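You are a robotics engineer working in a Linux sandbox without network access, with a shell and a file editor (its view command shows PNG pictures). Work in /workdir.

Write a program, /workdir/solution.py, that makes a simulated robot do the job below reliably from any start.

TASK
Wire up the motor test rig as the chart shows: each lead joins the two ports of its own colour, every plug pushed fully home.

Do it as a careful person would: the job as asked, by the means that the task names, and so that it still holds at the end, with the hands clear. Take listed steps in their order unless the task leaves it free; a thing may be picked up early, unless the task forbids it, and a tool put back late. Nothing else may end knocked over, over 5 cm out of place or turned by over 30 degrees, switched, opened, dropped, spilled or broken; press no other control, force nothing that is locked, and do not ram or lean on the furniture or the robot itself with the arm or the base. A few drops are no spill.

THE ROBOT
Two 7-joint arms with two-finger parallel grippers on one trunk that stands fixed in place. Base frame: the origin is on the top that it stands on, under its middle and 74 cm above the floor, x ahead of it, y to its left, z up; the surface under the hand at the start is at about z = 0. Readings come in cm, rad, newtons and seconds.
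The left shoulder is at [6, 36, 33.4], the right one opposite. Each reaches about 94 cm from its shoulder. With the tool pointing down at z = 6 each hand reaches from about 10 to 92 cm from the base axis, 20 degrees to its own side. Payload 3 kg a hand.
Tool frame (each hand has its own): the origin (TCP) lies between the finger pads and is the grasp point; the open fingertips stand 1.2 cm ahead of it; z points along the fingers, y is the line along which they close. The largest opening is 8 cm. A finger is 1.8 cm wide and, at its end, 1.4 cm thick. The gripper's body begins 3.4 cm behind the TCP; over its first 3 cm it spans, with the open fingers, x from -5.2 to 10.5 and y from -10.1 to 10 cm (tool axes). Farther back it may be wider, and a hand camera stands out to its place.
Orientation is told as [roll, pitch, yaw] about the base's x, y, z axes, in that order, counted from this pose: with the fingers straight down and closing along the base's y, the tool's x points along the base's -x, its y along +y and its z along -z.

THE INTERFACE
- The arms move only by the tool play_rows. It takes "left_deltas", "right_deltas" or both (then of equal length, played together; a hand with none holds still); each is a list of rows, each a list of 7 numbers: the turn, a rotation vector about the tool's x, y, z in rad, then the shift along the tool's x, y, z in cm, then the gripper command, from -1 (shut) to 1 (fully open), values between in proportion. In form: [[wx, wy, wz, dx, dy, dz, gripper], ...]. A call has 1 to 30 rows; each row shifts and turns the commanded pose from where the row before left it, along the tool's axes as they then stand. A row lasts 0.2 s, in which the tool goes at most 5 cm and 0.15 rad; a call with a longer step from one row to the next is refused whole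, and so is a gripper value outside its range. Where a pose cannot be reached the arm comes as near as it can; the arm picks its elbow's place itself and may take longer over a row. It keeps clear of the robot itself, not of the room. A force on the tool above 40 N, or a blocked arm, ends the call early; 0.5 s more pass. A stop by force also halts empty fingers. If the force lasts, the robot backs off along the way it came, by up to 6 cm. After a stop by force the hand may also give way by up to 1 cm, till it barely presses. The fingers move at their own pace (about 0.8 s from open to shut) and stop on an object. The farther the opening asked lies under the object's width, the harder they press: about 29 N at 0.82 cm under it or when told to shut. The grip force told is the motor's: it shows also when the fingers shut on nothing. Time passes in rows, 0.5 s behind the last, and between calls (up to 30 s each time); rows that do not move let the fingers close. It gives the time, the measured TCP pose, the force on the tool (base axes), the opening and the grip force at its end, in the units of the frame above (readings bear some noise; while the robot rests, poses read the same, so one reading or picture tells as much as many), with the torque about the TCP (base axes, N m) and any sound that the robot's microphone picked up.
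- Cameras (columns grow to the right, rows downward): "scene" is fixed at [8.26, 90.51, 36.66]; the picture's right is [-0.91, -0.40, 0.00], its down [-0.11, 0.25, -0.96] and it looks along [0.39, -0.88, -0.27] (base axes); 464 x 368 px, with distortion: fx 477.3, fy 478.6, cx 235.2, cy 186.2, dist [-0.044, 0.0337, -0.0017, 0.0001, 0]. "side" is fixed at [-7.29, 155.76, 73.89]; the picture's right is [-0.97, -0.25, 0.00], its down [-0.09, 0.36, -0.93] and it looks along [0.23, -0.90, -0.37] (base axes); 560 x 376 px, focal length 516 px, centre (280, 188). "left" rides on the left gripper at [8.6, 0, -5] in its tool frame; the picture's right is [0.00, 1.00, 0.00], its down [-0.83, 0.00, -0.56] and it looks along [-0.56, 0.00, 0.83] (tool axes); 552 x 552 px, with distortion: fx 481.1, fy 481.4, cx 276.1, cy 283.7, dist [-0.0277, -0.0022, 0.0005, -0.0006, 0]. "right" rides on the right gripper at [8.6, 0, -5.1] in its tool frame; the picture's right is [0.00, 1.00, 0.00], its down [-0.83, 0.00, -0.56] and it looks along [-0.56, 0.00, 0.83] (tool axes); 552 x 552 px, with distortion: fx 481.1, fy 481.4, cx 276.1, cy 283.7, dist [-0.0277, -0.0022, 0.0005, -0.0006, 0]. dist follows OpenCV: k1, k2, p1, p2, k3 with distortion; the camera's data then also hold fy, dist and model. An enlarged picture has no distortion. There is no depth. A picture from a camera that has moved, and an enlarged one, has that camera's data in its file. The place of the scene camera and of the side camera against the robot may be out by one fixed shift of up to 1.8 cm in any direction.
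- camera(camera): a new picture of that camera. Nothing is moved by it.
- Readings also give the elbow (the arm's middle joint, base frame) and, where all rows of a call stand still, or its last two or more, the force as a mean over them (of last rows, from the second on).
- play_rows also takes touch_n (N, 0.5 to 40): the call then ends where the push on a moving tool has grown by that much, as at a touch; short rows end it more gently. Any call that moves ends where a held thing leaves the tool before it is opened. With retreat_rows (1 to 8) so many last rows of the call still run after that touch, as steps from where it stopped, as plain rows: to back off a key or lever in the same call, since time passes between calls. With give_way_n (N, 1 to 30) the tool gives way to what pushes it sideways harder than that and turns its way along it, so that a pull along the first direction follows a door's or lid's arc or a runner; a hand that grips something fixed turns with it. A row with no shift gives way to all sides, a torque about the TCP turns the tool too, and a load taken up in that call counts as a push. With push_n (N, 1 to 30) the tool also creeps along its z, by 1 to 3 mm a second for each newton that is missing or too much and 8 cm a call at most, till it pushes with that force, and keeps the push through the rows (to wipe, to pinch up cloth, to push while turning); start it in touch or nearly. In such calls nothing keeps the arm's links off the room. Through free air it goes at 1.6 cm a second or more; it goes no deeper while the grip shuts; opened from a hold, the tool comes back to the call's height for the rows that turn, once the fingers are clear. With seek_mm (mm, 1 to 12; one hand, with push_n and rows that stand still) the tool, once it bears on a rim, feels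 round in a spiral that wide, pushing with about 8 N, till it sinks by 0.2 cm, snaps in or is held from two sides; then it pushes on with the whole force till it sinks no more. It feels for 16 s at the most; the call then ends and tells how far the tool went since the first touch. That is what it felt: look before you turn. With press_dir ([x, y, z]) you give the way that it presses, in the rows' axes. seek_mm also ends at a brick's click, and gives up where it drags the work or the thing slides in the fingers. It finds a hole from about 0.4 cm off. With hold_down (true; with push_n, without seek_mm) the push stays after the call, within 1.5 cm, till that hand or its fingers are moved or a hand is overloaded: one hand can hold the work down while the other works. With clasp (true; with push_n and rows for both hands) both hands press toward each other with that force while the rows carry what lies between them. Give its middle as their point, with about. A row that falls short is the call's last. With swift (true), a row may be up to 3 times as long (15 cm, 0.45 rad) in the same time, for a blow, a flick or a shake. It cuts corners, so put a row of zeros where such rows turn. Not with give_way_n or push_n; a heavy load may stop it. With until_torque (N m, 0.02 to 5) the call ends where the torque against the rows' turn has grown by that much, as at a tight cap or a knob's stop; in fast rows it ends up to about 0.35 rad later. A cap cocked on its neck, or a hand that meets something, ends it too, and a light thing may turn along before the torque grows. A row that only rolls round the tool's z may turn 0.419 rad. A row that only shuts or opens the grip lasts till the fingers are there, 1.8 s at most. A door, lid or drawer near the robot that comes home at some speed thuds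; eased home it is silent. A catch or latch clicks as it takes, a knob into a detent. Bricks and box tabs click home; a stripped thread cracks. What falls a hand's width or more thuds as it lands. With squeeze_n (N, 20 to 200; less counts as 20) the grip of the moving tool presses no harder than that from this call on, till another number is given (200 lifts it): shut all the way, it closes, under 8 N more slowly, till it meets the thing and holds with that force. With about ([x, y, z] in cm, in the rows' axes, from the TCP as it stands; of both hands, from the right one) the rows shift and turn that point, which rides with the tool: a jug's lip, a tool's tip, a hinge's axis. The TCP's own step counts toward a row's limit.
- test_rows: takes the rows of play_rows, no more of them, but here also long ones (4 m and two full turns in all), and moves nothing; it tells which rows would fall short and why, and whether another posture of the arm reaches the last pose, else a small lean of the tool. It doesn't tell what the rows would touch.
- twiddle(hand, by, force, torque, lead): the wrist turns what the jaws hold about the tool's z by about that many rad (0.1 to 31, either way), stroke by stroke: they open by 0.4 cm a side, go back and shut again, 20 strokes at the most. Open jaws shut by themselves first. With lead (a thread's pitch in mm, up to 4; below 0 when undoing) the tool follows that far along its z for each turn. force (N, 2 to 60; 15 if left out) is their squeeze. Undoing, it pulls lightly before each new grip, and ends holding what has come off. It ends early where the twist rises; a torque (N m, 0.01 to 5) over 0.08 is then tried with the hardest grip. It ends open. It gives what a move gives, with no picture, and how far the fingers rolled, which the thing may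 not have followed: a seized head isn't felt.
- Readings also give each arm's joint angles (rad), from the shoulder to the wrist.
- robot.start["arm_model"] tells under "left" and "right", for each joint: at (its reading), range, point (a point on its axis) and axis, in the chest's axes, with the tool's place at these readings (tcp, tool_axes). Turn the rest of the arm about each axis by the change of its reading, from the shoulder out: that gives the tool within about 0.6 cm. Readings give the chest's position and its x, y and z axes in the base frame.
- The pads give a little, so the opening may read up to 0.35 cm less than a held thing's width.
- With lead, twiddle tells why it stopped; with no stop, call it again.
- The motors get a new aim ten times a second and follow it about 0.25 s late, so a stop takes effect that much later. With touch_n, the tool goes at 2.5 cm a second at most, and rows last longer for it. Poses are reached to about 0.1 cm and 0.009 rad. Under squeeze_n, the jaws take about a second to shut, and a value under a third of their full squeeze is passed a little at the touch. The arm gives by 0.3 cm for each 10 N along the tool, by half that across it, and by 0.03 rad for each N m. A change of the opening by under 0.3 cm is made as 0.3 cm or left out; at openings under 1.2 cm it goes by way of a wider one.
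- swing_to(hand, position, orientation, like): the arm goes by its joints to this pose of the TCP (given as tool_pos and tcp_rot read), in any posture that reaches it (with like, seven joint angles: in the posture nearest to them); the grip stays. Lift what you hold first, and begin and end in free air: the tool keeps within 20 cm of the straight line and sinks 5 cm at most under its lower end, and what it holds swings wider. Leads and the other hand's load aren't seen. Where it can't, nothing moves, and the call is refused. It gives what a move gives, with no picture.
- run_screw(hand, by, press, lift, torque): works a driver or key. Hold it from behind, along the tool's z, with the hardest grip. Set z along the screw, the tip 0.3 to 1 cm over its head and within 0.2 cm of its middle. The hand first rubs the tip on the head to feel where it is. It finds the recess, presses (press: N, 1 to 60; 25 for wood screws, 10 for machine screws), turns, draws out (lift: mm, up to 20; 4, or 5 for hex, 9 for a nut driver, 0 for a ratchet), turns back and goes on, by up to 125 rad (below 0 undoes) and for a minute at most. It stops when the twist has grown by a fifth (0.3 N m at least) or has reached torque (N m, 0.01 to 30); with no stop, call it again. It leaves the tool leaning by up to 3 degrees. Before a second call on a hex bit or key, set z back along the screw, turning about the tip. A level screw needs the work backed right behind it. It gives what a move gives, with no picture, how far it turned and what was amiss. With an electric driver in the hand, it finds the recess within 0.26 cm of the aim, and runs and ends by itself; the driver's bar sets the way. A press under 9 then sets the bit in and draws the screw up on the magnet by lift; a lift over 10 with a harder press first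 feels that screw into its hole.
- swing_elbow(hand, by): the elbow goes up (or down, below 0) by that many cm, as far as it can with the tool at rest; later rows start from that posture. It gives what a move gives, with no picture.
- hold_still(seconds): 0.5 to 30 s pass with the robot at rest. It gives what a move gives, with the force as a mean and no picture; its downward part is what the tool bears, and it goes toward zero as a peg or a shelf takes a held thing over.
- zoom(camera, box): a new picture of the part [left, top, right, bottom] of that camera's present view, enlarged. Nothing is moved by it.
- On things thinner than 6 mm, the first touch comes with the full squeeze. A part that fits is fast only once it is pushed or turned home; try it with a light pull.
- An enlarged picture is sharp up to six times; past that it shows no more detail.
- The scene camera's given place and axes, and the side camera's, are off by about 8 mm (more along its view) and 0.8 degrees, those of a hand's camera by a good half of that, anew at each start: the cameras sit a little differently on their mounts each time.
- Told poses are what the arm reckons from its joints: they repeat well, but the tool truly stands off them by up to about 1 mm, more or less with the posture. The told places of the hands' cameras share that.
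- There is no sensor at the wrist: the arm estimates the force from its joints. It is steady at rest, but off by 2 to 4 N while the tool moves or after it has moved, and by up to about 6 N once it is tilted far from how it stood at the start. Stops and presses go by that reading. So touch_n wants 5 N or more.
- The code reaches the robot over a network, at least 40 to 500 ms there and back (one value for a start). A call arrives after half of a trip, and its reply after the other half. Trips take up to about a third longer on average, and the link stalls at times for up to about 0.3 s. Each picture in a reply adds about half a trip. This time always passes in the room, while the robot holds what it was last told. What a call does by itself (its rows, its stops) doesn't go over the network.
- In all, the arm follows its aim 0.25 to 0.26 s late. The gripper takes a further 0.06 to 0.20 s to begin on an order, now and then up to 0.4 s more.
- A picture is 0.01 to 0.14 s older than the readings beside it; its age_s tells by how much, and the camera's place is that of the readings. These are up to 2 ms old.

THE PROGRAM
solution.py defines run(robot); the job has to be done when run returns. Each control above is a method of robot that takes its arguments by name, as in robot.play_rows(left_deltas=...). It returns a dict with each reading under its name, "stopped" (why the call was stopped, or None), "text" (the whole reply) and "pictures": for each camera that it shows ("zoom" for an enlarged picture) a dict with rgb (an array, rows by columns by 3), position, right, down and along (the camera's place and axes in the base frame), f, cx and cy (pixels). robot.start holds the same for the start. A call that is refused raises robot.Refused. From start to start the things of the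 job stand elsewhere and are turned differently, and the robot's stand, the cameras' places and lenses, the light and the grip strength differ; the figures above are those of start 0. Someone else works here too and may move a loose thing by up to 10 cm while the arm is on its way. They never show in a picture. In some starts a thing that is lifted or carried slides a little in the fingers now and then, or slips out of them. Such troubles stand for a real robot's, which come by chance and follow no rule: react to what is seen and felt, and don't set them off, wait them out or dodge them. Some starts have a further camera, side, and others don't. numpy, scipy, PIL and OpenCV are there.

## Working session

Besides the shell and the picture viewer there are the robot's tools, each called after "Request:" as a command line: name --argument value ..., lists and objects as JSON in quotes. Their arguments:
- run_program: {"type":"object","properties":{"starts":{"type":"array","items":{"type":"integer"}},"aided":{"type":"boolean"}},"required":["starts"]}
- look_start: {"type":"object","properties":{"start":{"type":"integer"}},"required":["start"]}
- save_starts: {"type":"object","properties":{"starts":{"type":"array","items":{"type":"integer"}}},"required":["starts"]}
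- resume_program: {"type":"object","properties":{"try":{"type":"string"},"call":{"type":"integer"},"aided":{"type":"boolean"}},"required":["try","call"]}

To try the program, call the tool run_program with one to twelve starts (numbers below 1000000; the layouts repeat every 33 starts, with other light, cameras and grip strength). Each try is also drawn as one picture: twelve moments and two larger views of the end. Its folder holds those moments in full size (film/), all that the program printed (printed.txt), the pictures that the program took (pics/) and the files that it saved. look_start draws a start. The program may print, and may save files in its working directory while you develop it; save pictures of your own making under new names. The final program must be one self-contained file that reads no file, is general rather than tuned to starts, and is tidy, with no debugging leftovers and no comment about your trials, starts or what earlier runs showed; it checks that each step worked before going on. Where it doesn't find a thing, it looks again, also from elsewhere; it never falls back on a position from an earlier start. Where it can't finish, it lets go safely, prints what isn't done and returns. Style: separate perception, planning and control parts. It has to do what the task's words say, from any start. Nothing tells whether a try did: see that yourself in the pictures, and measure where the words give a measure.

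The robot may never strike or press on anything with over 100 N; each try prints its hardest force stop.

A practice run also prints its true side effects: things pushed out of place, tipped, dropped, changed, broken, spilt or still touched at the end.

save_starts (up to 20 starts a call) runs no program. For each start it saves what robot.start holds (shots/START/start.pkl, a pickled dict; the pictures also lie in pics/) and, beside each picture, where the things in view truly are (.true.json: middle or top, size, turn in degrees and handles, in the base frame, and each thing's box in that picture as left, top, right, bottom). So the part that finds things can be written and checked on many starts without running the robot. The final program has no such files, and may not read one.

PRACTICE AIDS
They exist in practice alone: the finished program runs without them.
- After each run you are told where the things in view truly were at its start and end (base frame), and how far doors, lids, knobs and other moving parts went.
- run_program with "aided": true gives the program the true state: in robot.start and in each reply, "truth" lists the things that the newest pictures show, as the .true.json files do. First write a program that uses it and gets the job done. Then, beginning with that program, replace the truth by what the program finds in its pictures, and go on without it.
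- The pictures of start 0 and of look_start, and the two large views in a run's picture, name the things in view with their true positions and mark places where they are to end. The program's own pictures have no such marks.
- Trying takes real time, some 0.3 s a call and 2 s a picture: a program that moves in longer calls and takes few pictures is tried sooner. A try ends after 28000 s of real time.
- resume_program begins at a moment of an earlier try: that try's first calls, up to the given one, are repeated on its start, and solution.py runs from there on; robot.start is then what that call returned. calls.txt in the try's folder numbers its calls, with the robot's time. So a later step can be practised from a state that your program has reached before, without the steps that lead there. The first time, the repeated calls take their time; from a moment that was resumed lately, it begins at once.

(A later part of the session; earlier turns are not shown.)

View /workdir/dev/a.png

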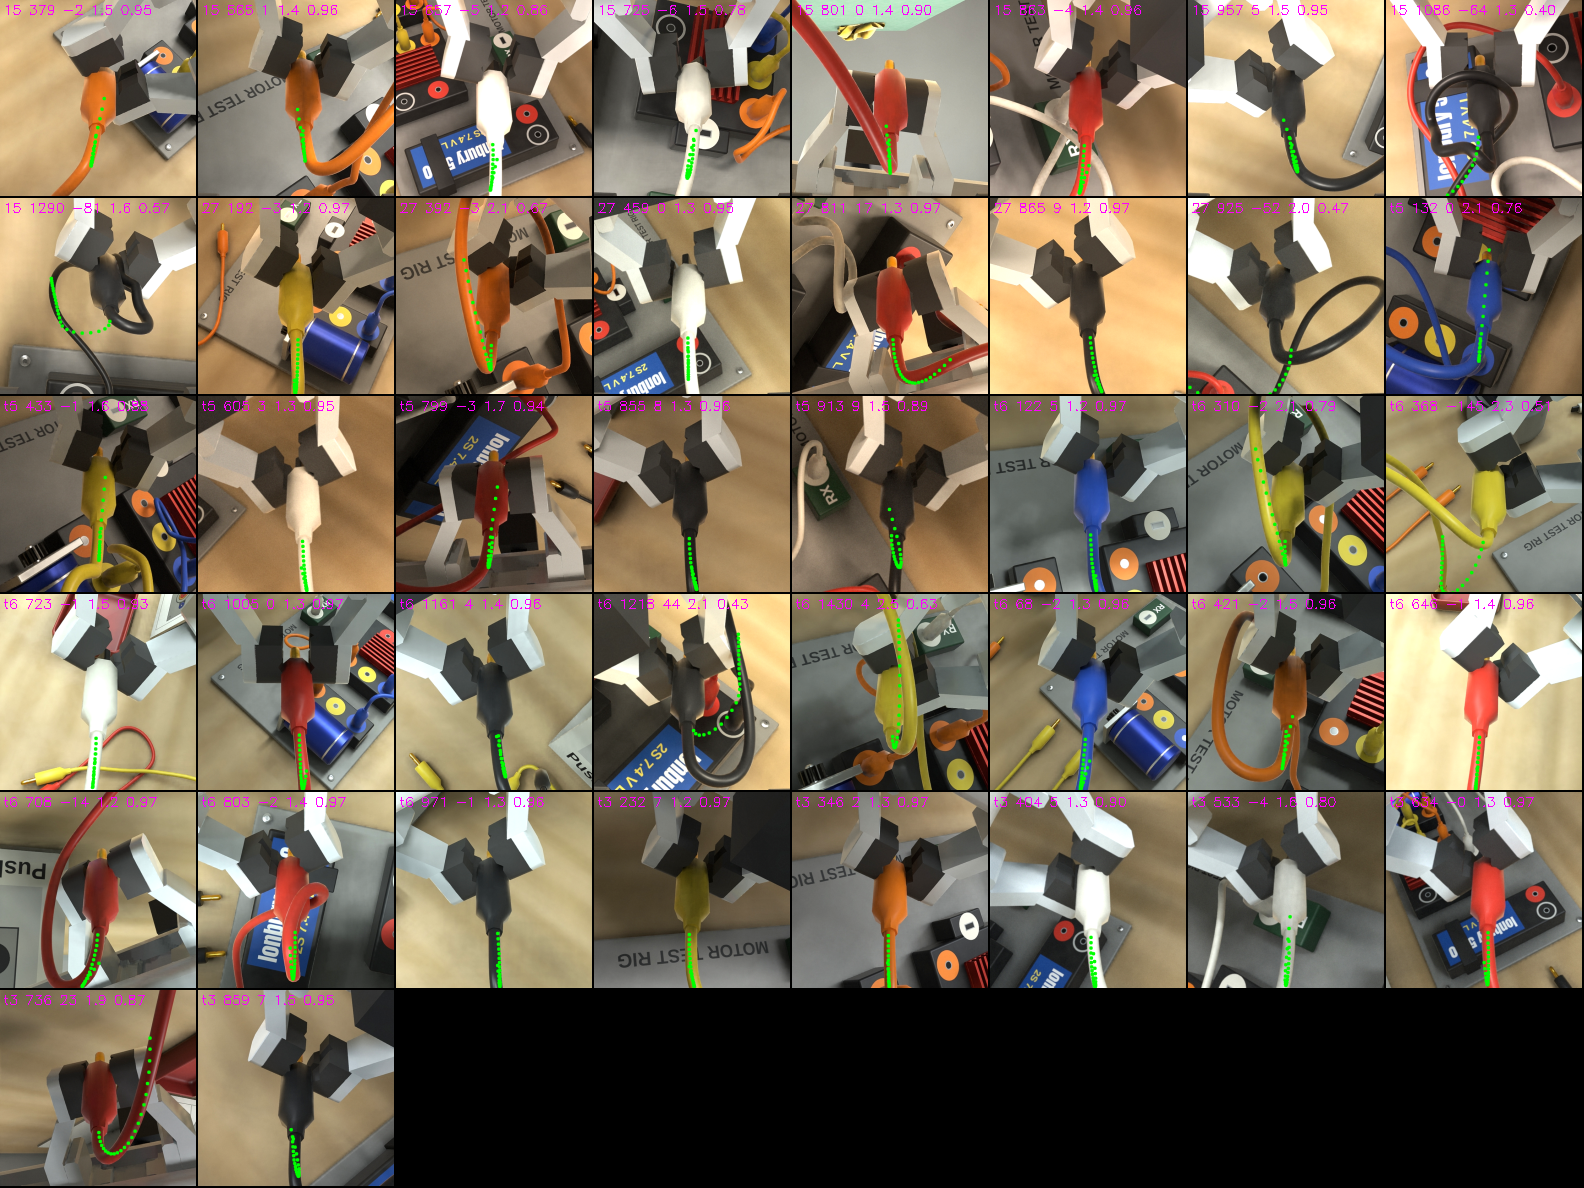

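```bash
cd /workdir && wc -l src/*.py && cat src/i_job.py
```

```text
   120 src/a_geometry.py
    63 src/b_things.py
    77 src/c_vision.py
   113 src/d1_rig.py
   127 src/d2_colours.py
   292 src/d3_plugs.py
   128 src/e_arm.py
   196 src/f_room.py
   541 src/g_plans.py
   127 src/h1_hands.py
    36 src/h2_eyes.py
   594 src/i_job.py
  2414 total
# =============================================================================
# The job
# =============================================================================

# The leans about the tool's axes, in degrees, through which a binding blade is rocked.
ROCKING = ((0, 4, 0), (0, -4, 0), (3, 0, 3), (-3, 0, -3), (0, 9, 0), (0, -9, 0), (-3, 0, 5), (3, 0, -5), (0, 0, 0))

# How far a plug may be off its hold (as in PlugShape.nudge) once it has been taken, carried, or pushed.
TAKEN, CARRIED, PUSHED = (0.15, 0.1, 0.2, 0.01, 0.08), (0.02, 0.1, 0.1, 0.01, 0.04), (0.08, 0.1, 0.35, 0.01, 0.15)


class Job:
    ROUNDS, ATTEMPTS = 3, 6

    def __init__(self, robot):
        self.hands, self.room, self.floor = Hands(robot), Room(), Floor()
        self.planner = Planner(robot.start, self.room, self.floor)
        self.arms = self.planner.arms
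        self.eyes = Eyes(self.hands, self.arms)
        self.rigs = {}          # the rig's pose as each arm reckons it
        self.ports = {}         # colour: its two ports, the outer one first
        self.spots = {}         # colour: where its lead was last seen or left
        self.loads = {}         # hand: what it holds

    def wire_up(self):
        self.study_rig()
        self.survey()
        for _ in range(self.ROUNDS):
            for colour in COLOURS:
                self.wire(colour)
            self.attempt("ports", self.check_ports)
            if all(map(self.wired, COLOURS)):
                break

    def wired(self, colour):
        return all(port in self.room.seated for port in self.ports[colour])

    def wire(self, colour):
        """Plug in both ends of a lead, starting a plug anew after each trouble."""
        troubles = 0
        while not self.wired(colour) and troubles < self.ATTEMPTS:
            worked = self.attempt(f"{colour} lead", self.connect, self.errand(colour))
            troubles += not worked
            if self.hands.pops or not worked:
                self.attempt("ports", self.check_ports)

    def attempt(self, subject, step, *arguments):
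        """Tells whether the step worked; if not, the hands are empty and back again."""
        try:
            step(*arguments)
            return True
        except Trouble as trouble:
            print(f"{subject}: {trouble}")
            self.recover()
            return False

    def errand(self, colour):
        first, second = sorted(self.ports[colour], key=lambda port: port in self.room.seated)
        return self.planner.errand(PlugShape(colour), first, second if second in self.room.seated else None)

    def connect(self, errand):
        try:
            giver = self.pick_up(errand)
        except NoGrasp as trouble:
            self.rearrange(errand, trouble.plug)
            raise
        self.hand_over(giver, errand)
        self.plug_in(other(giver), errand)

    def rearrange(self, errand, plug):
        """Lay a lead whose plugs cannot be taken down anew; if need be, unplug its other end for that."""
        shape, picks = errand.shape, []
        if errand.anchor is None:
            picks, plug = self.planner.pinches(self.planner.on_lead(shape, plug)), None
        elif plug is not None:
            picks = self.planner.pinches(self.planner.at_plug(shape, plug))
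        if shape.colour in self.spots:
            self.planner.note_mishap(self.spots[shape.colour])
        if picks:
            self.pinch_up(errand, picks[0], plug)
            self.set_down(picks[0].hand)
            self.rest(picks[0].hand)
        elif errand.anchor is not None:
            self.plug_in(*self.unplug(shape, errand.anchor_port))

    def recover(self):
        """Put down what is still held, and bring both hands back."""
        for hand in sorted(HANDS, key=lambda hand: hand in self.loads):
            for step in (self.set_down, self.let_go, self.rest):
                try:
                    step(hand)
                except Trouble as trouble:
                    print(trouble)

    # --- moving ------------------------------------------------------------------------------------

    def go(self, hand, joints, load=None):
        """Swing to the posture, planning anew where the arm leaves its way; tells whether it got there."""
        arm = self.arms[hand]
        if np.abs(self.hands.joints(hand) - joints).max() < 0.02:
            return True
        for _ in range(3):
            way = self.planner.route(hand, self.hands.state(), joints, load)
            if way is None:
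                break
            if all(self.hands.swing(hand, arm, posture) for posture in way):
                return True
            if self.hands.is_at(hand, arm.poses(joints[None])[0]):
                return True
        return False

    def go_to_any(self, hand, poses, dislike=0.0):
        joints, _, cost = self.planner.approaches(hand, np.array(poses), self.hands.width(hand),
                                                  near=self.hands.joints(hand))
        cost = cost + dislike
        cost[~self.planner.clear_of_partner(hand, joints, 8, self.hands.joints(other(hand)))] = np.inf
        return any(self.go(hand, joints[i]) for i in np.argsort(cost)[:3] if np.isfinite(cost[i]))

    def rest(self, hand):
        """Bring the arm back; where it finds no way, it first draws the hand back."""
        for _ in range(4):
            if self.go(hand, self.planner.rests[hand]):
                return
            self.hands.touch(hand, self.planner.retreat(hand, self.hands.state()), 12, 0.5)
        raise Trouble(f"the {hand} arm found no way back")

    def look_at(self, hand, point, distance):
        ways = np.array(list(itertools.product((0, -40, 40, -80, 80), (0, -14, 12)))) * DEG
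        poses = [viewing_pose(point, distance, yaw, STRAIGHT_DOWN + lean) for yaw, lean in ways]
        return self.go_to_any(hand, poses, np.abs(ways) @ (0.3, 4))

    # --- getting to know the bench -----------------------------------------------------------------

    def study_rig(self):
        for hand in HANDS:
            pose = self.hands.pose(hand)
            self.hands.slide(hand, shifted(pose, max(36 - pose[2, 3], 0.1) * UP), 4)
        self.rest("right")
        for place in ((35, 3, 0), (25, 12, 0), (40, 18, 0), (35, -12, 0), (20, -5, 0)):
            if self.look_at("left", np.array(place), 44):
                self.room.rig = find_rig(self.eyes.view("left"))
                if self.room.rig is not None:
                    break
        else:
            raise Trouble("the rig was not found")
        for hand in HANDS:
            self.study_camera(hand)
            self.rest(hand)

    def study_camera(self, hand):
        """See the ports from several sides, to learn the camera's mount and colours and the rig's pose."""
        middle, views = apply(self.room.rig, (-3.5, 3, 2.6)), []
        for distance, yaw, pitch in ((38, 0, 34), (27, 0, 5), (27, 50, 5), (27, 95, 0), (27, 95, 28), (27, 140, 30)):
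            if self.go_to_any(hand, [viewing_pose(middle, distance + more, -self.arms[hand].side * yaw * DEG, pitch * DEG)
                                     for more in (0, 6)], (0, 1)):
                views.append(self.eyes.view(hand))
        self.eyes.mounts[hand], self.rigs[hand] = calibrate(views, self.room.rig)
        self.room.rig = self.rigs[hand]
        self.eyes.palettes[hand] = palette = Palette(views[0], self.room.rig)
        names = [palette.port_colour(views[0], place) for place in apply(self.room.rig, PORT_PLACES)]
        if all(names.count(colour) == 2 for colour in COLOURS):
            outward = np.argsort(-length(PORT_PLACES - (0, 3, 0)))
            self.ports = {colour: [port for port in outward if names[port] == colour] for colour in COLOURS}
            self.room.pairs = list(self.ports.values())

    def survey(self):
        """Look the whole bench over for the chart and the loose leads."""
        views = []
        for hand in HANDS:
            for x, y in ((15, 19), (40, 22)):
                if self.look_at(hand, np.array([x, self.arms[hand].side * y, 0]), 46):
                    views.append(self.eyes.view(hand))
                    self.floor.take_in(views[-1], self.room)
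            self.rest(hand)
        if self.room.chart is None:
            self.room.chart = find_chart(self.floor)
        for colour in COLOURS:
            shape = PlugShape(colour)
            if not any(port in self.room.seated for port in self.ports[colour]):
                found = distinct([plug for view in views for plug in find_plugs(view, shape, self.room)], shape)
                places = [shape.centre(plug) for _, plug in found[:1]] + [p for p, _ in self.floor.strands(colour)]
                self.spots.update({colour: place for place in places[:1]})

    def check_ports(self):
        """See which ports hold a plug, and push on the plugs that may not be home."""
        self.hands.pops, self.room.rig, views = 0, self.rigs["left"], []
        self.rest("right")
        self.hands.fingers("left", 8)
        middle = apply(self.room.rig, (-3.5, 4, 3))
        for yaw in np.array((0, -50, -100)) * DEG:
            if self.go_to_any("left", [viewing_pose(middle, far, yaw, 0) for far in (29, 35)], (0, 1)):
                views.append(self.eyes.view("left"))
        self.rest("left")
        for colour, ports in self.ports.items():
            shape = PlugShape(colour)
            for port in ports if views else ():
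                rise, fit = standing_plug(views, self.rigs["left"], port, shape)
                if fit == 0:
                    self.note_empty(shape, port)
                elif rise > 0.4 if port in self.room.seated else fit > 0.55:
                    self.push_again(shape, port, rise)

    def note_empty(self, shape, port):
        if port in self.room.seated:
            print(f"{shape.colour} lead: a plug is out of its port again")
            self.spots[shape.colour] = self.room.port(port) + 4 * self.room.seated.pop(port)

    # --- taking a lead up --------------------------------------------------------------------------

    def look_for(self, errand):
        """Look for the lead's loose plugs from one place after another. Each time that there seem to be
        some, gives the hand that sees them and each (score, pose)."""
        shape = errand.shape
        for attempt in range(3):
            if attempt == 2 and errand.anchor is None or shape.colour not in self.spots:
                self.survey()
            spot = self.spots.get(shape.colour, self.room.port(errand.port))
            if errand.anchor is not None and attempt:
                spot = errand.anchor + (3 - 2 * attempt) * 5 * np.cross(UP, unit(spot - errand.anchor))
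            hand = "left" if spot[1] > 0 else "right"
            self.rest(other(hand))
            self.hands.fingers(hand, 8)
            if self.look_at(hand, spot * (1, 1, 0), 34 + 5 * attempt):
                view = self.eyes.view(hand)
                self.floor.take_in(view, self.room)
                found = [(score, plug) for score, plug in find_plugs(view, shape, self.room)
                         if errand.anchor is None or length(plug[:3, 3] - errand.anchor) < CABLE_LENGTH + 3]
                if found:
                    yield hand, found[:2]

    def look_from_side(self, hand, shape, plug):
        """A close view of a lying plug from its side, in a list that is empty if there is no way to one."""
        middle, yaw = shape.centre(plug), np.arctan2(plug[1, 2], plug[0, 2])
        ways = np.array(list(itertools.product((-90, 90), (0, -25, 25, -50, 50), (0, 10), (26, 33))))
        poses = np.array([viewing_pose(middle, far, yaw + (side + off) * DEG, pitch * DEG)
                          for side, off, pitch, far in ways])
        rays = middle + np.arange(2, 14, 2)[:, None, None] * unit((poses @ CAMERA)[:, :3, 3] - middle)
        hidden = 5 * (self.room.distance(rays).min(0) < 0.5) + (self.room.loop_distance(rays).min(0) < 0)
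        found = self.go_to_any(hand, poses, np.abs(ways) @ (0, 0.03, 0.08, 0.08) + hidden)
        return [self.eyes.close_view(hand, middle + UP, 10)] if found else []

    def loose_plugs(self, errand):
        """The lead's loose plugs that a closer look confirms, the handiest first, each with its views."""
        shape, confirmed = errand.shape, False
        for hand, found in self.look_for(errand):
            found = ranked((min((pick.cost for pick in self.planner.picks(shape, plug)), default=50) - 5 * score,
                            plug, self.eyes.close_view(hand, shape.centre(plug), 10)) for score, plug in found)
            for _, plug, above in found:
                views = [above] + self.look_from_side(hand, shape, plug)
                plug, fit = locate_resting_plug(views, shape, plug, self.room)
                if fit > 0.58:
                    confirmed = True
                    yield plug, views
            if confirmed:
                return

    def choose_pick(self, errand):
        """The best grasp, with its plug, the roll of that plug's blade, and the side to which the cable bends."""
        shape = errand.shape
        stuck = None
        for plug, views in self.loose_plugs(errand):
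            stuck, self.spots[shape.colour] = plug, shape.centre(plug)
            roll = turn("z", resting_roll(views, shape, plug) if shape.keyed else 0)
            curl = self.floor.curl(shape, plug) * (errand.anchor is None)
            for pick in self.planner.useful_picks(errand, plug @ roll, curl):
                return pick, plug, roll, curl
        raise NoGrasp("no loose plug was found" if stuck is None else "no plug can be taken where it lies", stuck)

    def pick_up(self, errand):
        """Take a plug by its front end, across the fingers; tells with which hand."""
        shape = errand.shape
        pick, plug, roll, curl = self.choose_pick(errand)
        with self.planner.venture(pick.pose[:3, 3]):
            self.hover(pick)
            near = self.eyes.close_view(pick.hand, shape.points(plug, 2.0)[0], 7)
            plug, (fit,) = fit_plug([near], [1e-3], shape, plug, (0.03, 0.3, 0.2, 0.1, 0.02))
            if fit < 0.4:
                raise Trouble("the plug is not where it was seen")
            for play in (0.06, -0.1):
                pose = self.planner.front_grasp(shape, plug, *pick.way, play)
                if pose is not None:
                    break
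            else:
                raise Trouble("there is no room for the fingers")
            self.grasp(pick.hand, pose, PICK_OPENING, (0.8, 1.35))
        hold = centred(inverse(self.hands.pose(pick.hand)) @ plug @ roll)
        self.take_up(pick.hand, Load(shape, hold, errand.anchor, curl @ pose[:3, :3]))
< truncated lines 302-328 >
...f.planner.standing_grasps(shape, port)[:4]:
            self.rest(other(hand))
            self.hands.fingers(hand, RELEASE_OPENING + 1)
            if self.go(hand, way.hover):
                self.room.rig = self.rigs[hand]
                return hand, grip, way.roll
        raise Trouble("there is no way to the plug in its port")

    def hover(self, pick):
        self.rest(other(pick.hand))
        self.hands.fingers(pick.hand, PICK_OPENING + 1.5)
        if not self.go(pick.hand, pick.hover):
            raise Trouble("there is no way to the lead")

    def grasp(self, hand, pose, opening, widths, slow=1.4):
        """Come in along the fingers and shut them; what they hold has to be as wide as expected."""
        self.hands.opening[hand] = opening
        self.hands.slide(hand, backed(pose, slow), 1.2)
        self.hands.touch(hand, pose, 12, 0.25)
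        if length((self.hands.pose(hand) - pose)[:3, 3]) > 0.4:
            raise Trouble("something is in the fingers' way")
        self.hands.fingers(hand, 0)
        if not widths[0] < self.hands.width(hand) < widths[1]:
            raise Trouble("the grasp missed")

    def take_up(self, hand, load, toward=np.zeros(3)):
        self.loads[hand] = load
        self.floor.forget(load.shape.colour)
        pose = self.hands.pose(hand)
        _, top, _ = self.planner.lift(hand, self.hands.joints(hand), pose, load, toward)
        rise = min(top[2, 3] - pose[2, 3], 3)
        self.hands.trace(hand, [shifted(pose, rise * UP), top], 1.5)

    # --- passing a plug on -------------------------------------------------------------------------

    def hand_over(self, giver, errand):
        """Pass the plug to the other hand, which takes it from behind, pointing along the fingers."""
        shape, taker, load = errand.shape, other(giver), self.loads[giver]
        grip, insertions = self.planner.takers_grip(taker, errand)
        for meeting in self.planner.meetings(giver, self.hands.joints(giver), load, errand, grip, insertions)[:6]:
            if self.go(giver, meeting.giving, load):
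                self.hands.fingers(taker, TAKE_OPENING)
                if self.go(taker, meeting.hover):
                    break
        else:
            raise Trouble("the hands cannot meet")
        view = self.eyes.grip_view(taker, giver, shape.centre(load.hold), 7)
        seen, fit = track_plug(view, 0.1, shape, load.hold, (0.2, 0.02, 0.15, 0.02, 0.15))
        pose = self.hands.pose(giver) @ (seen if fit > 0.5 else load.hold) @ turn("z", meeting.roll) @ inverse(grip)
        self.grasp(taker, pose, TAKE_OPENING, (0.8, 1.35))
        hold = grip @ turn("z", -meeting.roll if shape.keyed else 0)
        self.loads = {taker: Load(shape, hold, load.anchor, meeting.curl, meeting.outlet)}
        self.hands.fingers(giver, PICK_OPENING + 1)
        self.hands.slide(giver, backed(self.hands.pose(giver), HOVER))
        self.rest(giver)
        self.measure_hold(taker)

    def measure_hold(self, hand, spread=TAKEN, least_fit=0.25):
        """See how the plug sits in the fingers; tells how far the camera has it beside their middle."""
        load, shape = self.loads[hand], self.loads[hand].shape
        view = self.eyes.grip_view(hand, hand, shape.points(load.hold, 1.8)[0], 5)
        hold, fit = track_plug(view, 0.03, PlugShape(shape.colour, load.hold), load.hold, spread)
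        if shape.keyed:
            blade, blade_fit = track_blade([view], shape, hold)
            hold, fit = (blade, blade_fit) if blade_fit > 0.6 else (hold, fit)
        hold = hold if fit > 0.4 else load.hold
        if fit < least_fit or hold[2, 2] < np.cos(20 * DEG):
            raise Trouble("the plug sits badly in the fingers")
        load.hold = centred(hold)
        return hold[1, 3]

    # --- plugging in and putting down --------------------------------------------------------------

    def plug_in(self, hand, errand):
        shape, load, self.room.rig = errand.shape, self.loads[hand], self.rigs[hand]
        ways = self.planner.insertions(hand, errand, load.hold, (0, np.pi) if shape.keyed else ROLLS,
                                       self.hands.joints(hand), load.curl)
        way = self.lay_down(hand, errand, ways) if load.anchor is None else self.go_over_port(hand, ways)
        (self.push_blade_home if shape.keyed else self.push_pin_home)(hand, errand, way.roll)
        self.room.seated[errand.port] = BEARINGS[bearing_of(self.hands.pose(hand)[:3, :3] @ load.curl)]
        del self.loads[hand]
        self.hands.relax(hand)
        self.hands.fingers(hand, RELEASE_OPENING)
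        self.hands.back(hand, 2)
        self.push_on_shoulder(hand, shape, errand.port, load.outlet)

    def push_again(self, shape, port, rise):
        self.room.seated.setdefault(port, np.zeros(3))
        hand = self.go_over_plug(shape, port)[0]
        self.push_on_shoulder(hand, shape, port, np.sign(self.room.seated[port] @ self.hands.pose(hand)[:3, 0]), rise)

    def push_on_shoulder(self, hand, shape, port, outlet, rise=0.0):
        """Push a plug fully home with the fingertips on its shoulder, feel that it is, and leave it."""
        seat = seated_pose(self.room.rig, port, shape)
        axes = (inverse(seat) @ self.hands.pose(hand))[:2, :2]
        home = seat @ turn("z", np.arctan2(-axes[0, 1], axes[1, 1])) @ inverse(inline_hold(shape, -SHOULDER_GAP))
        self.hands.opening[hand] = RELEASE_OPENING
        self.hands.play(hand, straight(self.hands.pose(hand), shifted(home, (0.45 + rise) * UP), 0.7))
        self.hands.fingers(hand, NECK_OPENING)
        for force in (12, 20):
            self.hands.press(hand, force)
            height = (self.hands.pose(hand) - home)[2, 3]
            if height < 0.12:
                break
        self.note_height(port, height)
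        self.hands.relax(hand)
        self.let_go(hand, outlet)
        self.rest(hand)

    def note_height(self, port, height):
        pass

    def go_over_port(self, hand, ways):
        """Go to the first of the insertions to which there is a way, and give it."""
        for way in ways[:4]:
            if self.go(hand, way.hover, self.loads[hand]):
                return way
        raise Trouble("there is no way to the port")

    def lay_down(self, hand, errand, ways):
        """Go to the port so that the lead's other plug comes to lie beside the rig; gives the insertion."""
        load = self.loads[hand]
        for first, poses, way in itertools.islice(self.planner.lay_downs(hand, errand, ways, load.curl), 4):
            if self.go(hand, first, load):
                out = unit((poses[0] - way.pose)[:3, 3] * (1, 1, 0))
                self.hands.trace(hand, poses[1:], 1.2)
                self.planner.note_laying(errand.port, out)
                self.spots[load.shape.colour] = self.room.port(errand.port) + 12 * out
                return way
        raise Trouble("there is no way to lay the lead down")

    def push_pin_home(self, hand, errand, roll):
        """Line the pin up with its hole, feel for that, and push till the plug snaps in."""
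        load, shape, port = self.loads[hand], errand.shape, self.room.port(errand.port)
        seat = seated_pose(self.room.rig, errand.port, shape) @ turn("z", roll)
        favoured = unit((self.spots[shape.colour] - port if load.anchor is None else port - load.anchor) * (1, 1, 0))
        for tried, shifts in zip(range(4), self.planner.entries(errand, load, seat @ inverse(load.hold), favoured)):
            self.hands.slide(hand, shifted(seat @ inverse(load.hold), (shape.pin + 2.5) * UP), 1.0)
            aside = self.measure_hold(hand, PUSHED, 0.66) if tried else self.measure_hold(hand, CARRIED)
            tool = shifted(seat, self.disc_offset(hand, port)) @ inverse(shifted(load.hold, (0, aside, 0)))
            self.hands.trace(hand, [shifted(tool, by) for by in shifts], 0.6)
            snapped = self.hands.press(hand, 10, seek_mm=4)
            *astray, height = (self.hands.pose(hand) - tool)[:3, 3]
            if -0.2 < height < shape.pin - 0.25 and length(np.array(astray)) < 0.45:
                if snapped or self.twist_home(hand) or self.grip_anew(hand, seat) and self.twist_home(hand):
                    return
            self.hands.relax(hand)
        self.hands.shift(hand, 3 * UP)
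        raise Trouble("the plug did not snap in")

    def disc_offset(self, hand, place):
        """By how much the hand's camera has a port off its place; nothing, where it is not clearly seen."""
        offset = locate_discs(self.eyes.close_view(hand, place, 5), place[None], 0.2)[0] - place
        return offset if length(offset) < 0.3 else np.zeros(3)

    def twist_home(self, hand):
        """Push on a pin that has entered its hole, twisting it to and fro if it binds; tells whether it snapped in."""
        if self.hands.ease_in(hand, 24):
            return True
        tip = self.loads[hand].hold[:3, 3]
        spins = self.planner.twisting(hand, self.hands.joints(hand), self.hands.pose(hand), tip)
        return any(self.hands.rock(hand, 25, spins, tip) for _ in range(2))

    def grip_anew(self, hand, seat):
        """Take a plug that has slid in the fingers straight again; tells whether it stood in its hole for that."""
        load = self.loads[hand]
        self.hands.relax(hand)
        if not self.hands.is_caught(hand):
            return False
        load.hold = make_pose(load.hold[2, 3] * UP)
        home = seat @ inverse(load.hold)
        self.hands.fingers(hand, RELEASE_OPENING)
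        self.hands.slide(hand, shifted(home, max((self.hands.pose(hand) - home)[2, 3], 0.3) * UP), 0.3)
        self.hands.fingers(hand, 0)
        return True

    def push_blade_home(self, hand, errand, roll):
        """Line the blade up with its slot, tap about for that, and push till the plug snaps in."""
        for _ in range(4):
            mouth = self.line_up_blade(hand, errand, roll)
            if self.tap_for_slot(hand, mouth) and self.rock_home(hand):
                return
            self.hands.relax(hand)
            self.hands.shift(hand, 3.5 * UP)
            self.measure_hold(hand, PUSHED)
        raise Trouble("the plug did not snap in")

    def line_up_blade(self, hand, errand, roll):
        """Measure the blade in the fingers against several backgrounds, and the port from close by.
        Gives the plug's pose with its tip in the slot's mouth."""
        load, shape, views = self.loads[hand], errand.shape, []
        mouth = shifted(seated_pose(self.room.rig, errand.port, shape), shape.pin * UP)
        for height in (7.5, 5, 2.5):
            self.hands.slide(hand, shifted(mouth @ turn("z", roll) @ inverse(load.hold), height * UP))
            views.append(self.eyes.grip_view(hand, hand, load.hold[:3, 3], 4))
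        hold, fit = track_blade(views, shape, load.hold)
        load.hold = hold if fit > 0.58 else load.hold
        self.hands.shift(hand, 1.5 * UP)
        ways = [way for half in (0, np.pi)
                for way in self.planner.insertions(hand, errand, load.hold, [roll + half], self.hands.joints(hand))]
        mouth = mouth @ turn("z", self.go_over_port(hand, ways).roll)
        self.hands.slide(hand, shifted(mouth @ inverse(load.hold), 2.5 * UP))
        return shifted(mouth, self.disc_offset(hand, mouth[:3, 3]))

    def tap(self, hand, plug):
        """Set the held plug down lightly at this pose; gives where it came to rest."""
        load, now = self.loads[hand], self.hands.pose(hand)
        goal = plug @ inverse(load.hold)
        self.hands.trace(hand, [shifted(now, ((goal - now)[2, 3] + 0.5) * UP), shifted(goal, 0.5 * UP),
                                shifted(goal, 0.3 * UP)], 0.7)
        self.hands.touch(hand, shifted(goal, -0.9 * UP), 7, 0.08)
        return self.hands.pose(hand) @ load.hold

    def tap_for_slot(self, hand, mouth):
        """Tap till the blade sinks into the slot; tells whether it did.

        The picture leaves the tip's place open along the line of sight, which a tap beside the slot settles."""
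        load, search = self.loads[hand], SlotSearch(mouth)
        tip = self.tap(hand, shifted(mouth @ make_pose((0, 0.6, 0)), 0.3 * UP))[:3, 3]
        sight = tip - (self.hands.pose(hand) @ CAMERA)[:3, 3]
        load.hold = shifted(load.hold, (mouth[2, 3] - tip[2]) * sight / sight[2] @ self.hands.pose(hand)[:3, :3])
        for _ in range(9):
            plug = self.tap(hand, search.best())
            if plug[2, 3] < mouth[2, 3] - 0.22:
                return True
            search.rule_out(plug)
        return False

    def rock_home(self, hand):
        """Push on a blade that has entered its slot, rocking it where it binds; tells whether it snapped in."""
        tip, leaning = self.loads[hand].hold[:3, 3], np.zeros(3)
        snapped = self.hands.heard("snap") or self.hands.ease_in(hand, 24)
        for lean in np.array(ROCKING) * DEG:
            if snapped:
                break
            snapped, leaning = self.hands.rock(hand, 24, [(lean - leaning) / 5] * 5, tip), lean
        return snapped or self.hands.press(hand, 30, seek_mm=1)

    def set_down(self, hand):
        """Lay what the hand holds on a bare part of the table, and let go of it there."""
        load = self.loads.pop(hand, None)
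        if load is None:
            return
        self.spots[load.shape.colour] = self.hands.pose(hand)[:3, 3]
        if self.hands.width(hand) > 0.12:
            self.take_up(hand, load)
            del self.loads[hand]
            for first, poses in itertools.islice(self.planner.set_downs(hand, self.hands.joints(hand), load), 4):
                if self.go(hand, first, load):
                    self.spots[load.shape.colour] = (0.3 * poses[0] + 0.7 * poses[-1])[:3, 3]
                    self.hands.trace(hand, poses[1:], 1.2)
                    break
            self.let_go(hand, load.outlet)

    def let_go(self, hand, outlet=0):
        """Open the fingers a little, and draw them off the plug and its cable."""
        if self.hands.opening[hand] > 5 or np.abs(self.hands.joints(hand) - self.planner.rests[hand]).max() < 0.1:
            return
        self.hands.fingers(hand, max(self.hands.opening[hand], RELEASE_OPENING))
        self.hands.back(hand, 2.2)
        opening, way = self.planner.withdrawal(hand, self.hands.joints(hand), self.hands.pose(hand), outlet)
        self.hands.fingers(hand, opening)
        self.hands.play(hand, way)
        self.hands.fingers(hand, 6)


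def centred(hold):
    """The hold once the fingers have pressed the plug into their middle plane."""
    along = hold[:3, 2]
    return shifted(tilted(hold, np.cross(along, unit(along * (1, 0, 1)))), (0, -hold[1, 3], 0))


def run(robot):
    job = Job(robot)
    try:
        job.wire_up()
    except Trouble as trouble:
        print(trouble)
        job.recover()
    missing = [colour for colour in COLOURS if not job.ports or not job.wired(colour)]
    print(f"Not wired: {', '.join(missing)}." if missing else "All leads are wired.")
```

```bash
cd /workdir && sed -n 298,332p src/i_job.py && cat src/h1_hands.py src/h2_eyes.py src/b_things.py
```

```text
    def unplug(self, shape, port):
        """Draw a plug out of its port again; gives the hand that holds it and the errand back."""
        hand, grip, roll = self.go_over_plug(shape, port)
        seat = seated_pose(self.room.rig, port, shape)
        pose = seat @ turn("z", roll) @ inverse(grip)
        self.grasp(hand, pose, RELEASE_OPENING, (0.8, 1.35), 2.3)
        curl = self.room.seated.pop(port) @ pose[:3, :3]
        self.loads[hand] = load = Load(shape, inverse(pose) @ seat, None, curl, np.sign(curl[0]))
        self.hands.shift(hand, 2.5 * UP, 0.25)
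        self.hands.pops = 0
        self.take_up(hand, load, 0.8 * (self.spots[shape.colour] - self.room.port(port)) * (1, 1, 0))
        return hand, self.planner.errand(shape, port, None)

    def go_over_plug(self, shape, port):
        """Bring a hand over a plug in its port, so that the cable will run out between the fingers.
        Gives the hand, its grip to be, and its roll about the plug."""
        for _, hand, grip, way in self.planner.standing_grasps(shape, port)[:4]:
            self.rest(other(hand))
            self.hands.fingers(hand, RELEASE_OPENING + 1)
            if self.go(hand, way.hover):
                self.room.rig = self.rigs[hand]
                return hand, grip, way.roll
        raise Trouble("there is no way to the plug in its port")

    def hover(self, pick):
        self.rest(other(pick.hand))
        self.hands.fingers(pick.hand, PICK_OPENING + 1.5)
        if not self.go(pick.hand, pick.hover):
            raise Trouble("there is no way to the lead")

    def grasp(self, hand, pose, opening, widths, slow=1.4):
        """Come in along the fingers and shut them; what they hold has to be as wide as expected."""
        self.hands.opening[hand] = opening
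        self.hands.slide(hand, backed(pose, slow), 1.2)
        self.hands.touch(hand, pose, 12, 0.25)
# =============================================================================
# Control
# =============================================================================

ARM_GIVE = np.array([0.015, 0.015, 0.03])       # cm for each newton on a tool that points down


class Hands:
    """The robot's calls, with its latest readings and the hands' commanded openings."""

    def __init__(self, robot):
        self.robot = robot
        self.reading = robot.start
        self.opening = {hand: 8.0 for hand in HANDS}
        self.pops = 0           # how often a plug was heard to come out

    def call(self, tool, **arguments):
        self.reading = getattr(self.robot, tool)(**arguments)
        self.pops += self.heard("pop")

    def pose(self, hand):
        roll, pitch, yaw = self.reading[hand + "_tcp_rot"]
        return tool_pose(self.reading[hand + "_tool_pos"], yaw, pitch, roll)

    def joints(self, hand):
        return np.array(self.reading[hand + "_joint angles"])

    def width(self, hand):
        return self.reading[hand + "_grip_width"]

    def force(self, hand):
        return np.array(self.reading[hand + "_ft_force"])

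    def state(self):
        return {hand: (self.joints(hand), self.width(hand)) for hand in HANDS}

    def heard(self, sound):
        return any(line.startswith("heard") and sound in line for line in self.reading["text"].splitlines())

    def play(self, hand, poses, **options):
        """Lead the tool through the poses; tells why it was stopped, if it was."""
        steps = inverse(np.concatenate([self.pose(hand)[None], poses[:-1]])) @ poses
        rows = np.column_stack([Rotation.from_matrix(steps[:, :3, :3]).as_rotvec(), steps[:, :3, 3],
                                np.full(len(steps), self.opening[hand] / 4 - 1)])
        rows[:, :6] = rows[:, :6].round(6)
        for first in range(0, len(rows), 30):
            self.call("play_rows", **{hand + "_deltas": rows[first:first + 30].tolist()}, **options)
            if self.reading["stopped"]:
                break
        return self.reading["stopped"]

    def slide(self, hand, goal, step=2.5):
        self.trace(hand, [goal], step)

    def trace(self, hand, corners, step):
        """Go straight from corner to corner; the last has to be reached."""
        stopped = self.play(hand, chained([self.pose(hand), *corners], step))
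        if stopped or not self.is_at(hand, corners[-1]):
            raise Trouble(f"the {hand} hand did not get there ({stopped or 'out of reach'})")

    def is_at(self, hand, pose):
        return length((self.pose(hand) - pose)[:3, 3]) < 0.6 and angle_between(self.pose(hand), pose) < 0.06

    def shift(self, hand, by, step=1.0):
        """Move the tool by so much, as far as it goes."""
        self.play(hand, straight(self.pose(hand), shifted(self.pose(hand), by), step))

    def back(self, hand, distance):
        self.shift(hand, -distance * self.pose(hand)[:3, 2])

    def stand(self, hand, rows=1, **options):
        return self.play(hand, np.array([self.pose(hand)] * rows), **options)

    def fingers(self, hand, opening):
        if opening != self.opening[hand] or abs(opening - self.width(hand)) > 0.3:
            self.opening[hand] = opening
            self.stand(hand)

    def press(self, hand, force, rows=2, **options):
        """Push straight down till the force is reached; tells whether a plug snapped in."""
        self.stand(hand, rows, push_n=force, press_dir=(-self.pose(hand)[2, :3]).tolist(), **options)
        return self.heard("snap")

    def ease_in(self, hand, force):
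        """Press, and give way sideways so that the plug does not bind."""
        return self.press(hand, force, 8, give_way_n=2)

    def relax(self, hand):
        """Give way to the force on the tool, by as much as the arm has been bent by it."""
        self.play(hand, shifted(self.pose(hand), self.force(hand) * ARM_GIVE)[None])

    def is_caught(self, hand):
        """Whether what the hand holds resists small moves to both sides."""
        across, forces = self.pose(hand)[:3, 1], []
        for by in (0.3, -0.6, 0.3):
            self.shift(hand, by * across, 0.15)
            forces.append(self.force(hand) @ across)
        return forces[1] - forces[0] > 12

    def touch(self, hand, goal, force, step):
        """Go slowly toward the goal till the hand meets something."""
        self.play(hand, straight(self.pose(hand), goal, step), touch_n=force)

    def rock(self, hand, force, spins, pivot):
        """Keep pushing while the tool makes small turns about a point in its frame; tells whether a plug snapped in."""
        rows = [[*spin, 0, 0, 0, self.opening[hand] / 4 - 1] for spin in np.vstack([spins, np.zeros((3, 3))]).tolist()]
        self.call("play_rows", **{hand + "_deltas": rows}, push_n=force, about=pivot.tolist())
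        return self.heard("snap")

    def swing(self, hand, arm, joints):
        """Go to the posture by the joints; where the robot declines that, lead the tool along the same way.
        Tells whether the arm came to about that posture."""
        poses = arm.poses(joint_line(self.joints(hand), joints))
        try:
            self.call("swing_to", hand=hand, position=poses[-1, :3, 3].tolist(), like=joints.tolist(),
                      orientation=Rotation.from_matrix(poses[-1, :3, :3] @ TOOL_DOWN).as_euler("xyz").tolist())
        except self.robot.Refused:
            self.play(hand, chained([self.pose(hand), *poses[1:]], 3))
        if self.reading["stopped"]:
            raise Trouble(f"the {hand} arm was stopped ({self.reading['stopped']})")
        return self.is_at(hand, poses[-1]) and np.abs(self.joints(hand) - joints).max() < 0.3

    def picture(self, hand):
        return self.robot.camera(camera=hand)["pictures"][hand]

    def enlarged(self, hand, box):
        return self.robot.zoom(camera=hand, box=[int(round(v)) for v in box])["pictures"]["zoom"]
class Eyes:
    """The hands' cameras, with what is known of their mounts and colours."""

    def __init__(self, hands, arms):
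        self.hands, self.arms = hands, arms
        self.lenses = {hand: View(hands.reading["pictures"][hand]) for hand in HANDS}
        self.fittings = {hand: inverse(hands.pose(hand)) @ self.lenses[hand].told for hand in HANDS}
        self.mounts = {hand: np.eye(4) for hand in HANDS}
        self.palettes = dict.fromkeys(HANDS)

    def robot_balls(self, hand):
        """The hand's fingers and the other arm, which its camera may see."""
        partner, width = other(hand), self.hands.width(hand)
        fingers = finger_balls(width) + (0, 0, 0, 0.3 * (width > 5))
        centres, radii = self.arms[partner].balls(self.hands.joints(partner)[None], self.hands.width(partner))
        return np.vstack([centres[0], apply(self.hands.pose(hand), fingers[:, :3])]), np.r_[radii, fingers[:, 3]]

    def view(self, hand):
        return View(self.hands.picture(hand), self.mounts[hand], self.robot_balls(hand), self.palettes[hand])

    def close_view(self, hand, point, size):
        """An enlarged picture of a region `size` wide around the point."""
        lens = self.lenses[hand]
        lens.pose = self.hands.pose(hand) @ self.fittings[hand] @ self.mounts[hand]
        bounds = np.array(lens.image.shape[1::-1])
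        half = np.clip(lens.scale(point) * size / 2, bounds[0] / 12, bounds.min() / 2)
        middle = np.clip(lens.project(point), half, bounds - half)
        picture = self.hands.enlarged(hand, np.r_[middle - half, middle + half])
        return View(picture, self.mounts[hand], self.robot_balls(hand), self.palettes[hand], size)

    def grip_view(self, hand, holder, point, size):
        """A close view of what the holder has in its fingers; the point and the view are in that tool's frame."""
        tool = self.hands.pose(holder)
        view = self.close_view(hand, apply(tool, point), size)
        view.pose = inverse(tool) @ view.pose
        return view
# =============================================================================
# The things of the job
# =============================================================================

FINGERTIP, PAD = 1.2, 1.8
CABLE_LENGTH = 22.0
DISC_RADIUS = 1.07
BLADE_WIDTH, BLADE_THICKNESS = 0.8, 0.25
COLOURS = ("blue", "yellow", "orange", "white", "red", "black")     # so each lead leans over filled ports

# The ports' usual colours and their places on the rig, whose origin lies on the table.
PORTS = [("blue", (2.82, -5.94, 2.65)), ("yellow", (0, -5.94, 2.65)), ("orange", (-2.82, -5.94, 2.65)),
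         ("blue", (2.82, 0, 2.65)), ("yellow", (0, 0, 2.65)), ("orange", (-2.82, 0, 2.65)),
         ("black", (2.11, 6.65, 2.65)), ("red", (-1.52, 6.65, 2.65)), ("white", (-4.84, 3.33, 2.65)),
         ("white", (-10.37, 3.02, 2.15)), ("red", (-8.57, 12.88, 2.96)), ("black", (-8.57, 15.29, 2.96))]
PORT_PLACES = np.array([place for _, place in PORTS])

# Low and high corners of the rig's parts.
RIG_PLATE = ((-12.7, -12.2, 0), (5.2, 17.8, 0.5))
RIG_PARTS = [((-4.2, -7.2, 0), (4.2, -4.7, 2.65)),      # motor terminals
             ((-3.0, -11.4, 0), (4.1, -7.2, 4.1)),      # motor
             ((-3.2, -11.8, 0), (-2.7, -7.2, 4.5)),     # its mount
             ((-4.7, -10.2, 1.6), (-3.2, -8.5, 3.3)),   # its pinion
             ((-4.3, -1.2, 0), (4.2, 7.9, 2.65)),       # controller
             ((-5.9, 1.5, 0), (-4.2, 5.1, 2.65)),       # its signal socket
             ((-2.4, 1.5, 0), (3.8, 5.2, 3.25)),        # its heat sink
             ((-11.6, 1.8, 0), (-8.9, 6.1, 2.15)),      # receiver
             ((-10.4, 11.6, 0), (3.9, 16.7, 3.1))]      # battery

CHART_WIDTH, CHART_HEIGHT, CHART_DEPTH, CHART_LEAN = 42.0, 26.5, 19.5, 25 * DEG


class PlugShape:
    """A plug's measures back from its tip. Its frame lies at the tip, with z along the pin
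    and x along the wide side of a flat blade. It turns about its middle, or where fingers have it in the hold."""

    def __init__(self, colour, hold=None):
        self.colour, self.keyed = colour, colour == "white"
        self.pin_colour = "black" if self.keyed else "brass"
        self.pin, self.radius = (0.92, 0.6) if self.keyed else (1.38, 0.55)
        self.pin_radius = 0.125 if self.keyed else 0.2
        self.shoulder = self.pin + 2.47
        self.middle = (self.pin + self.shoulder) / 2
        self.neck = self.shoulder + 0.43
        self.end = self.neck + 0.43
        self.pivot = self.middle if hold is None else (hold[2, 3] - FINGERTIP + self.shoulder) / 2

    @staticmethod
    def points(poses, *behind):
        return apply(poses, [(0, 0, -s) for s in behind])

    def centre(self, poses):
        return apply(poses, (0, 0, -self.middle))

    def nudge(self, values):
        """A shift along the plug's x, y and z, and a turn about x, y and maybe z through the pivot."""
        pivot = make_pose((0, 0, -self.pivot))
        return pivot @ small_pose(np.r_[values, 0][:6]) @ inverse(pivot)


def seated_pose(rig, port, shape):
    """A plug that is home in the port, its blade along the rig's y."""
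    return rig @ make_pose(PORT_PLACES[port] - shape.pin * UP, np.array([(0, 1, 0), (1, 0, 0), (0, 0, -1)]))
```

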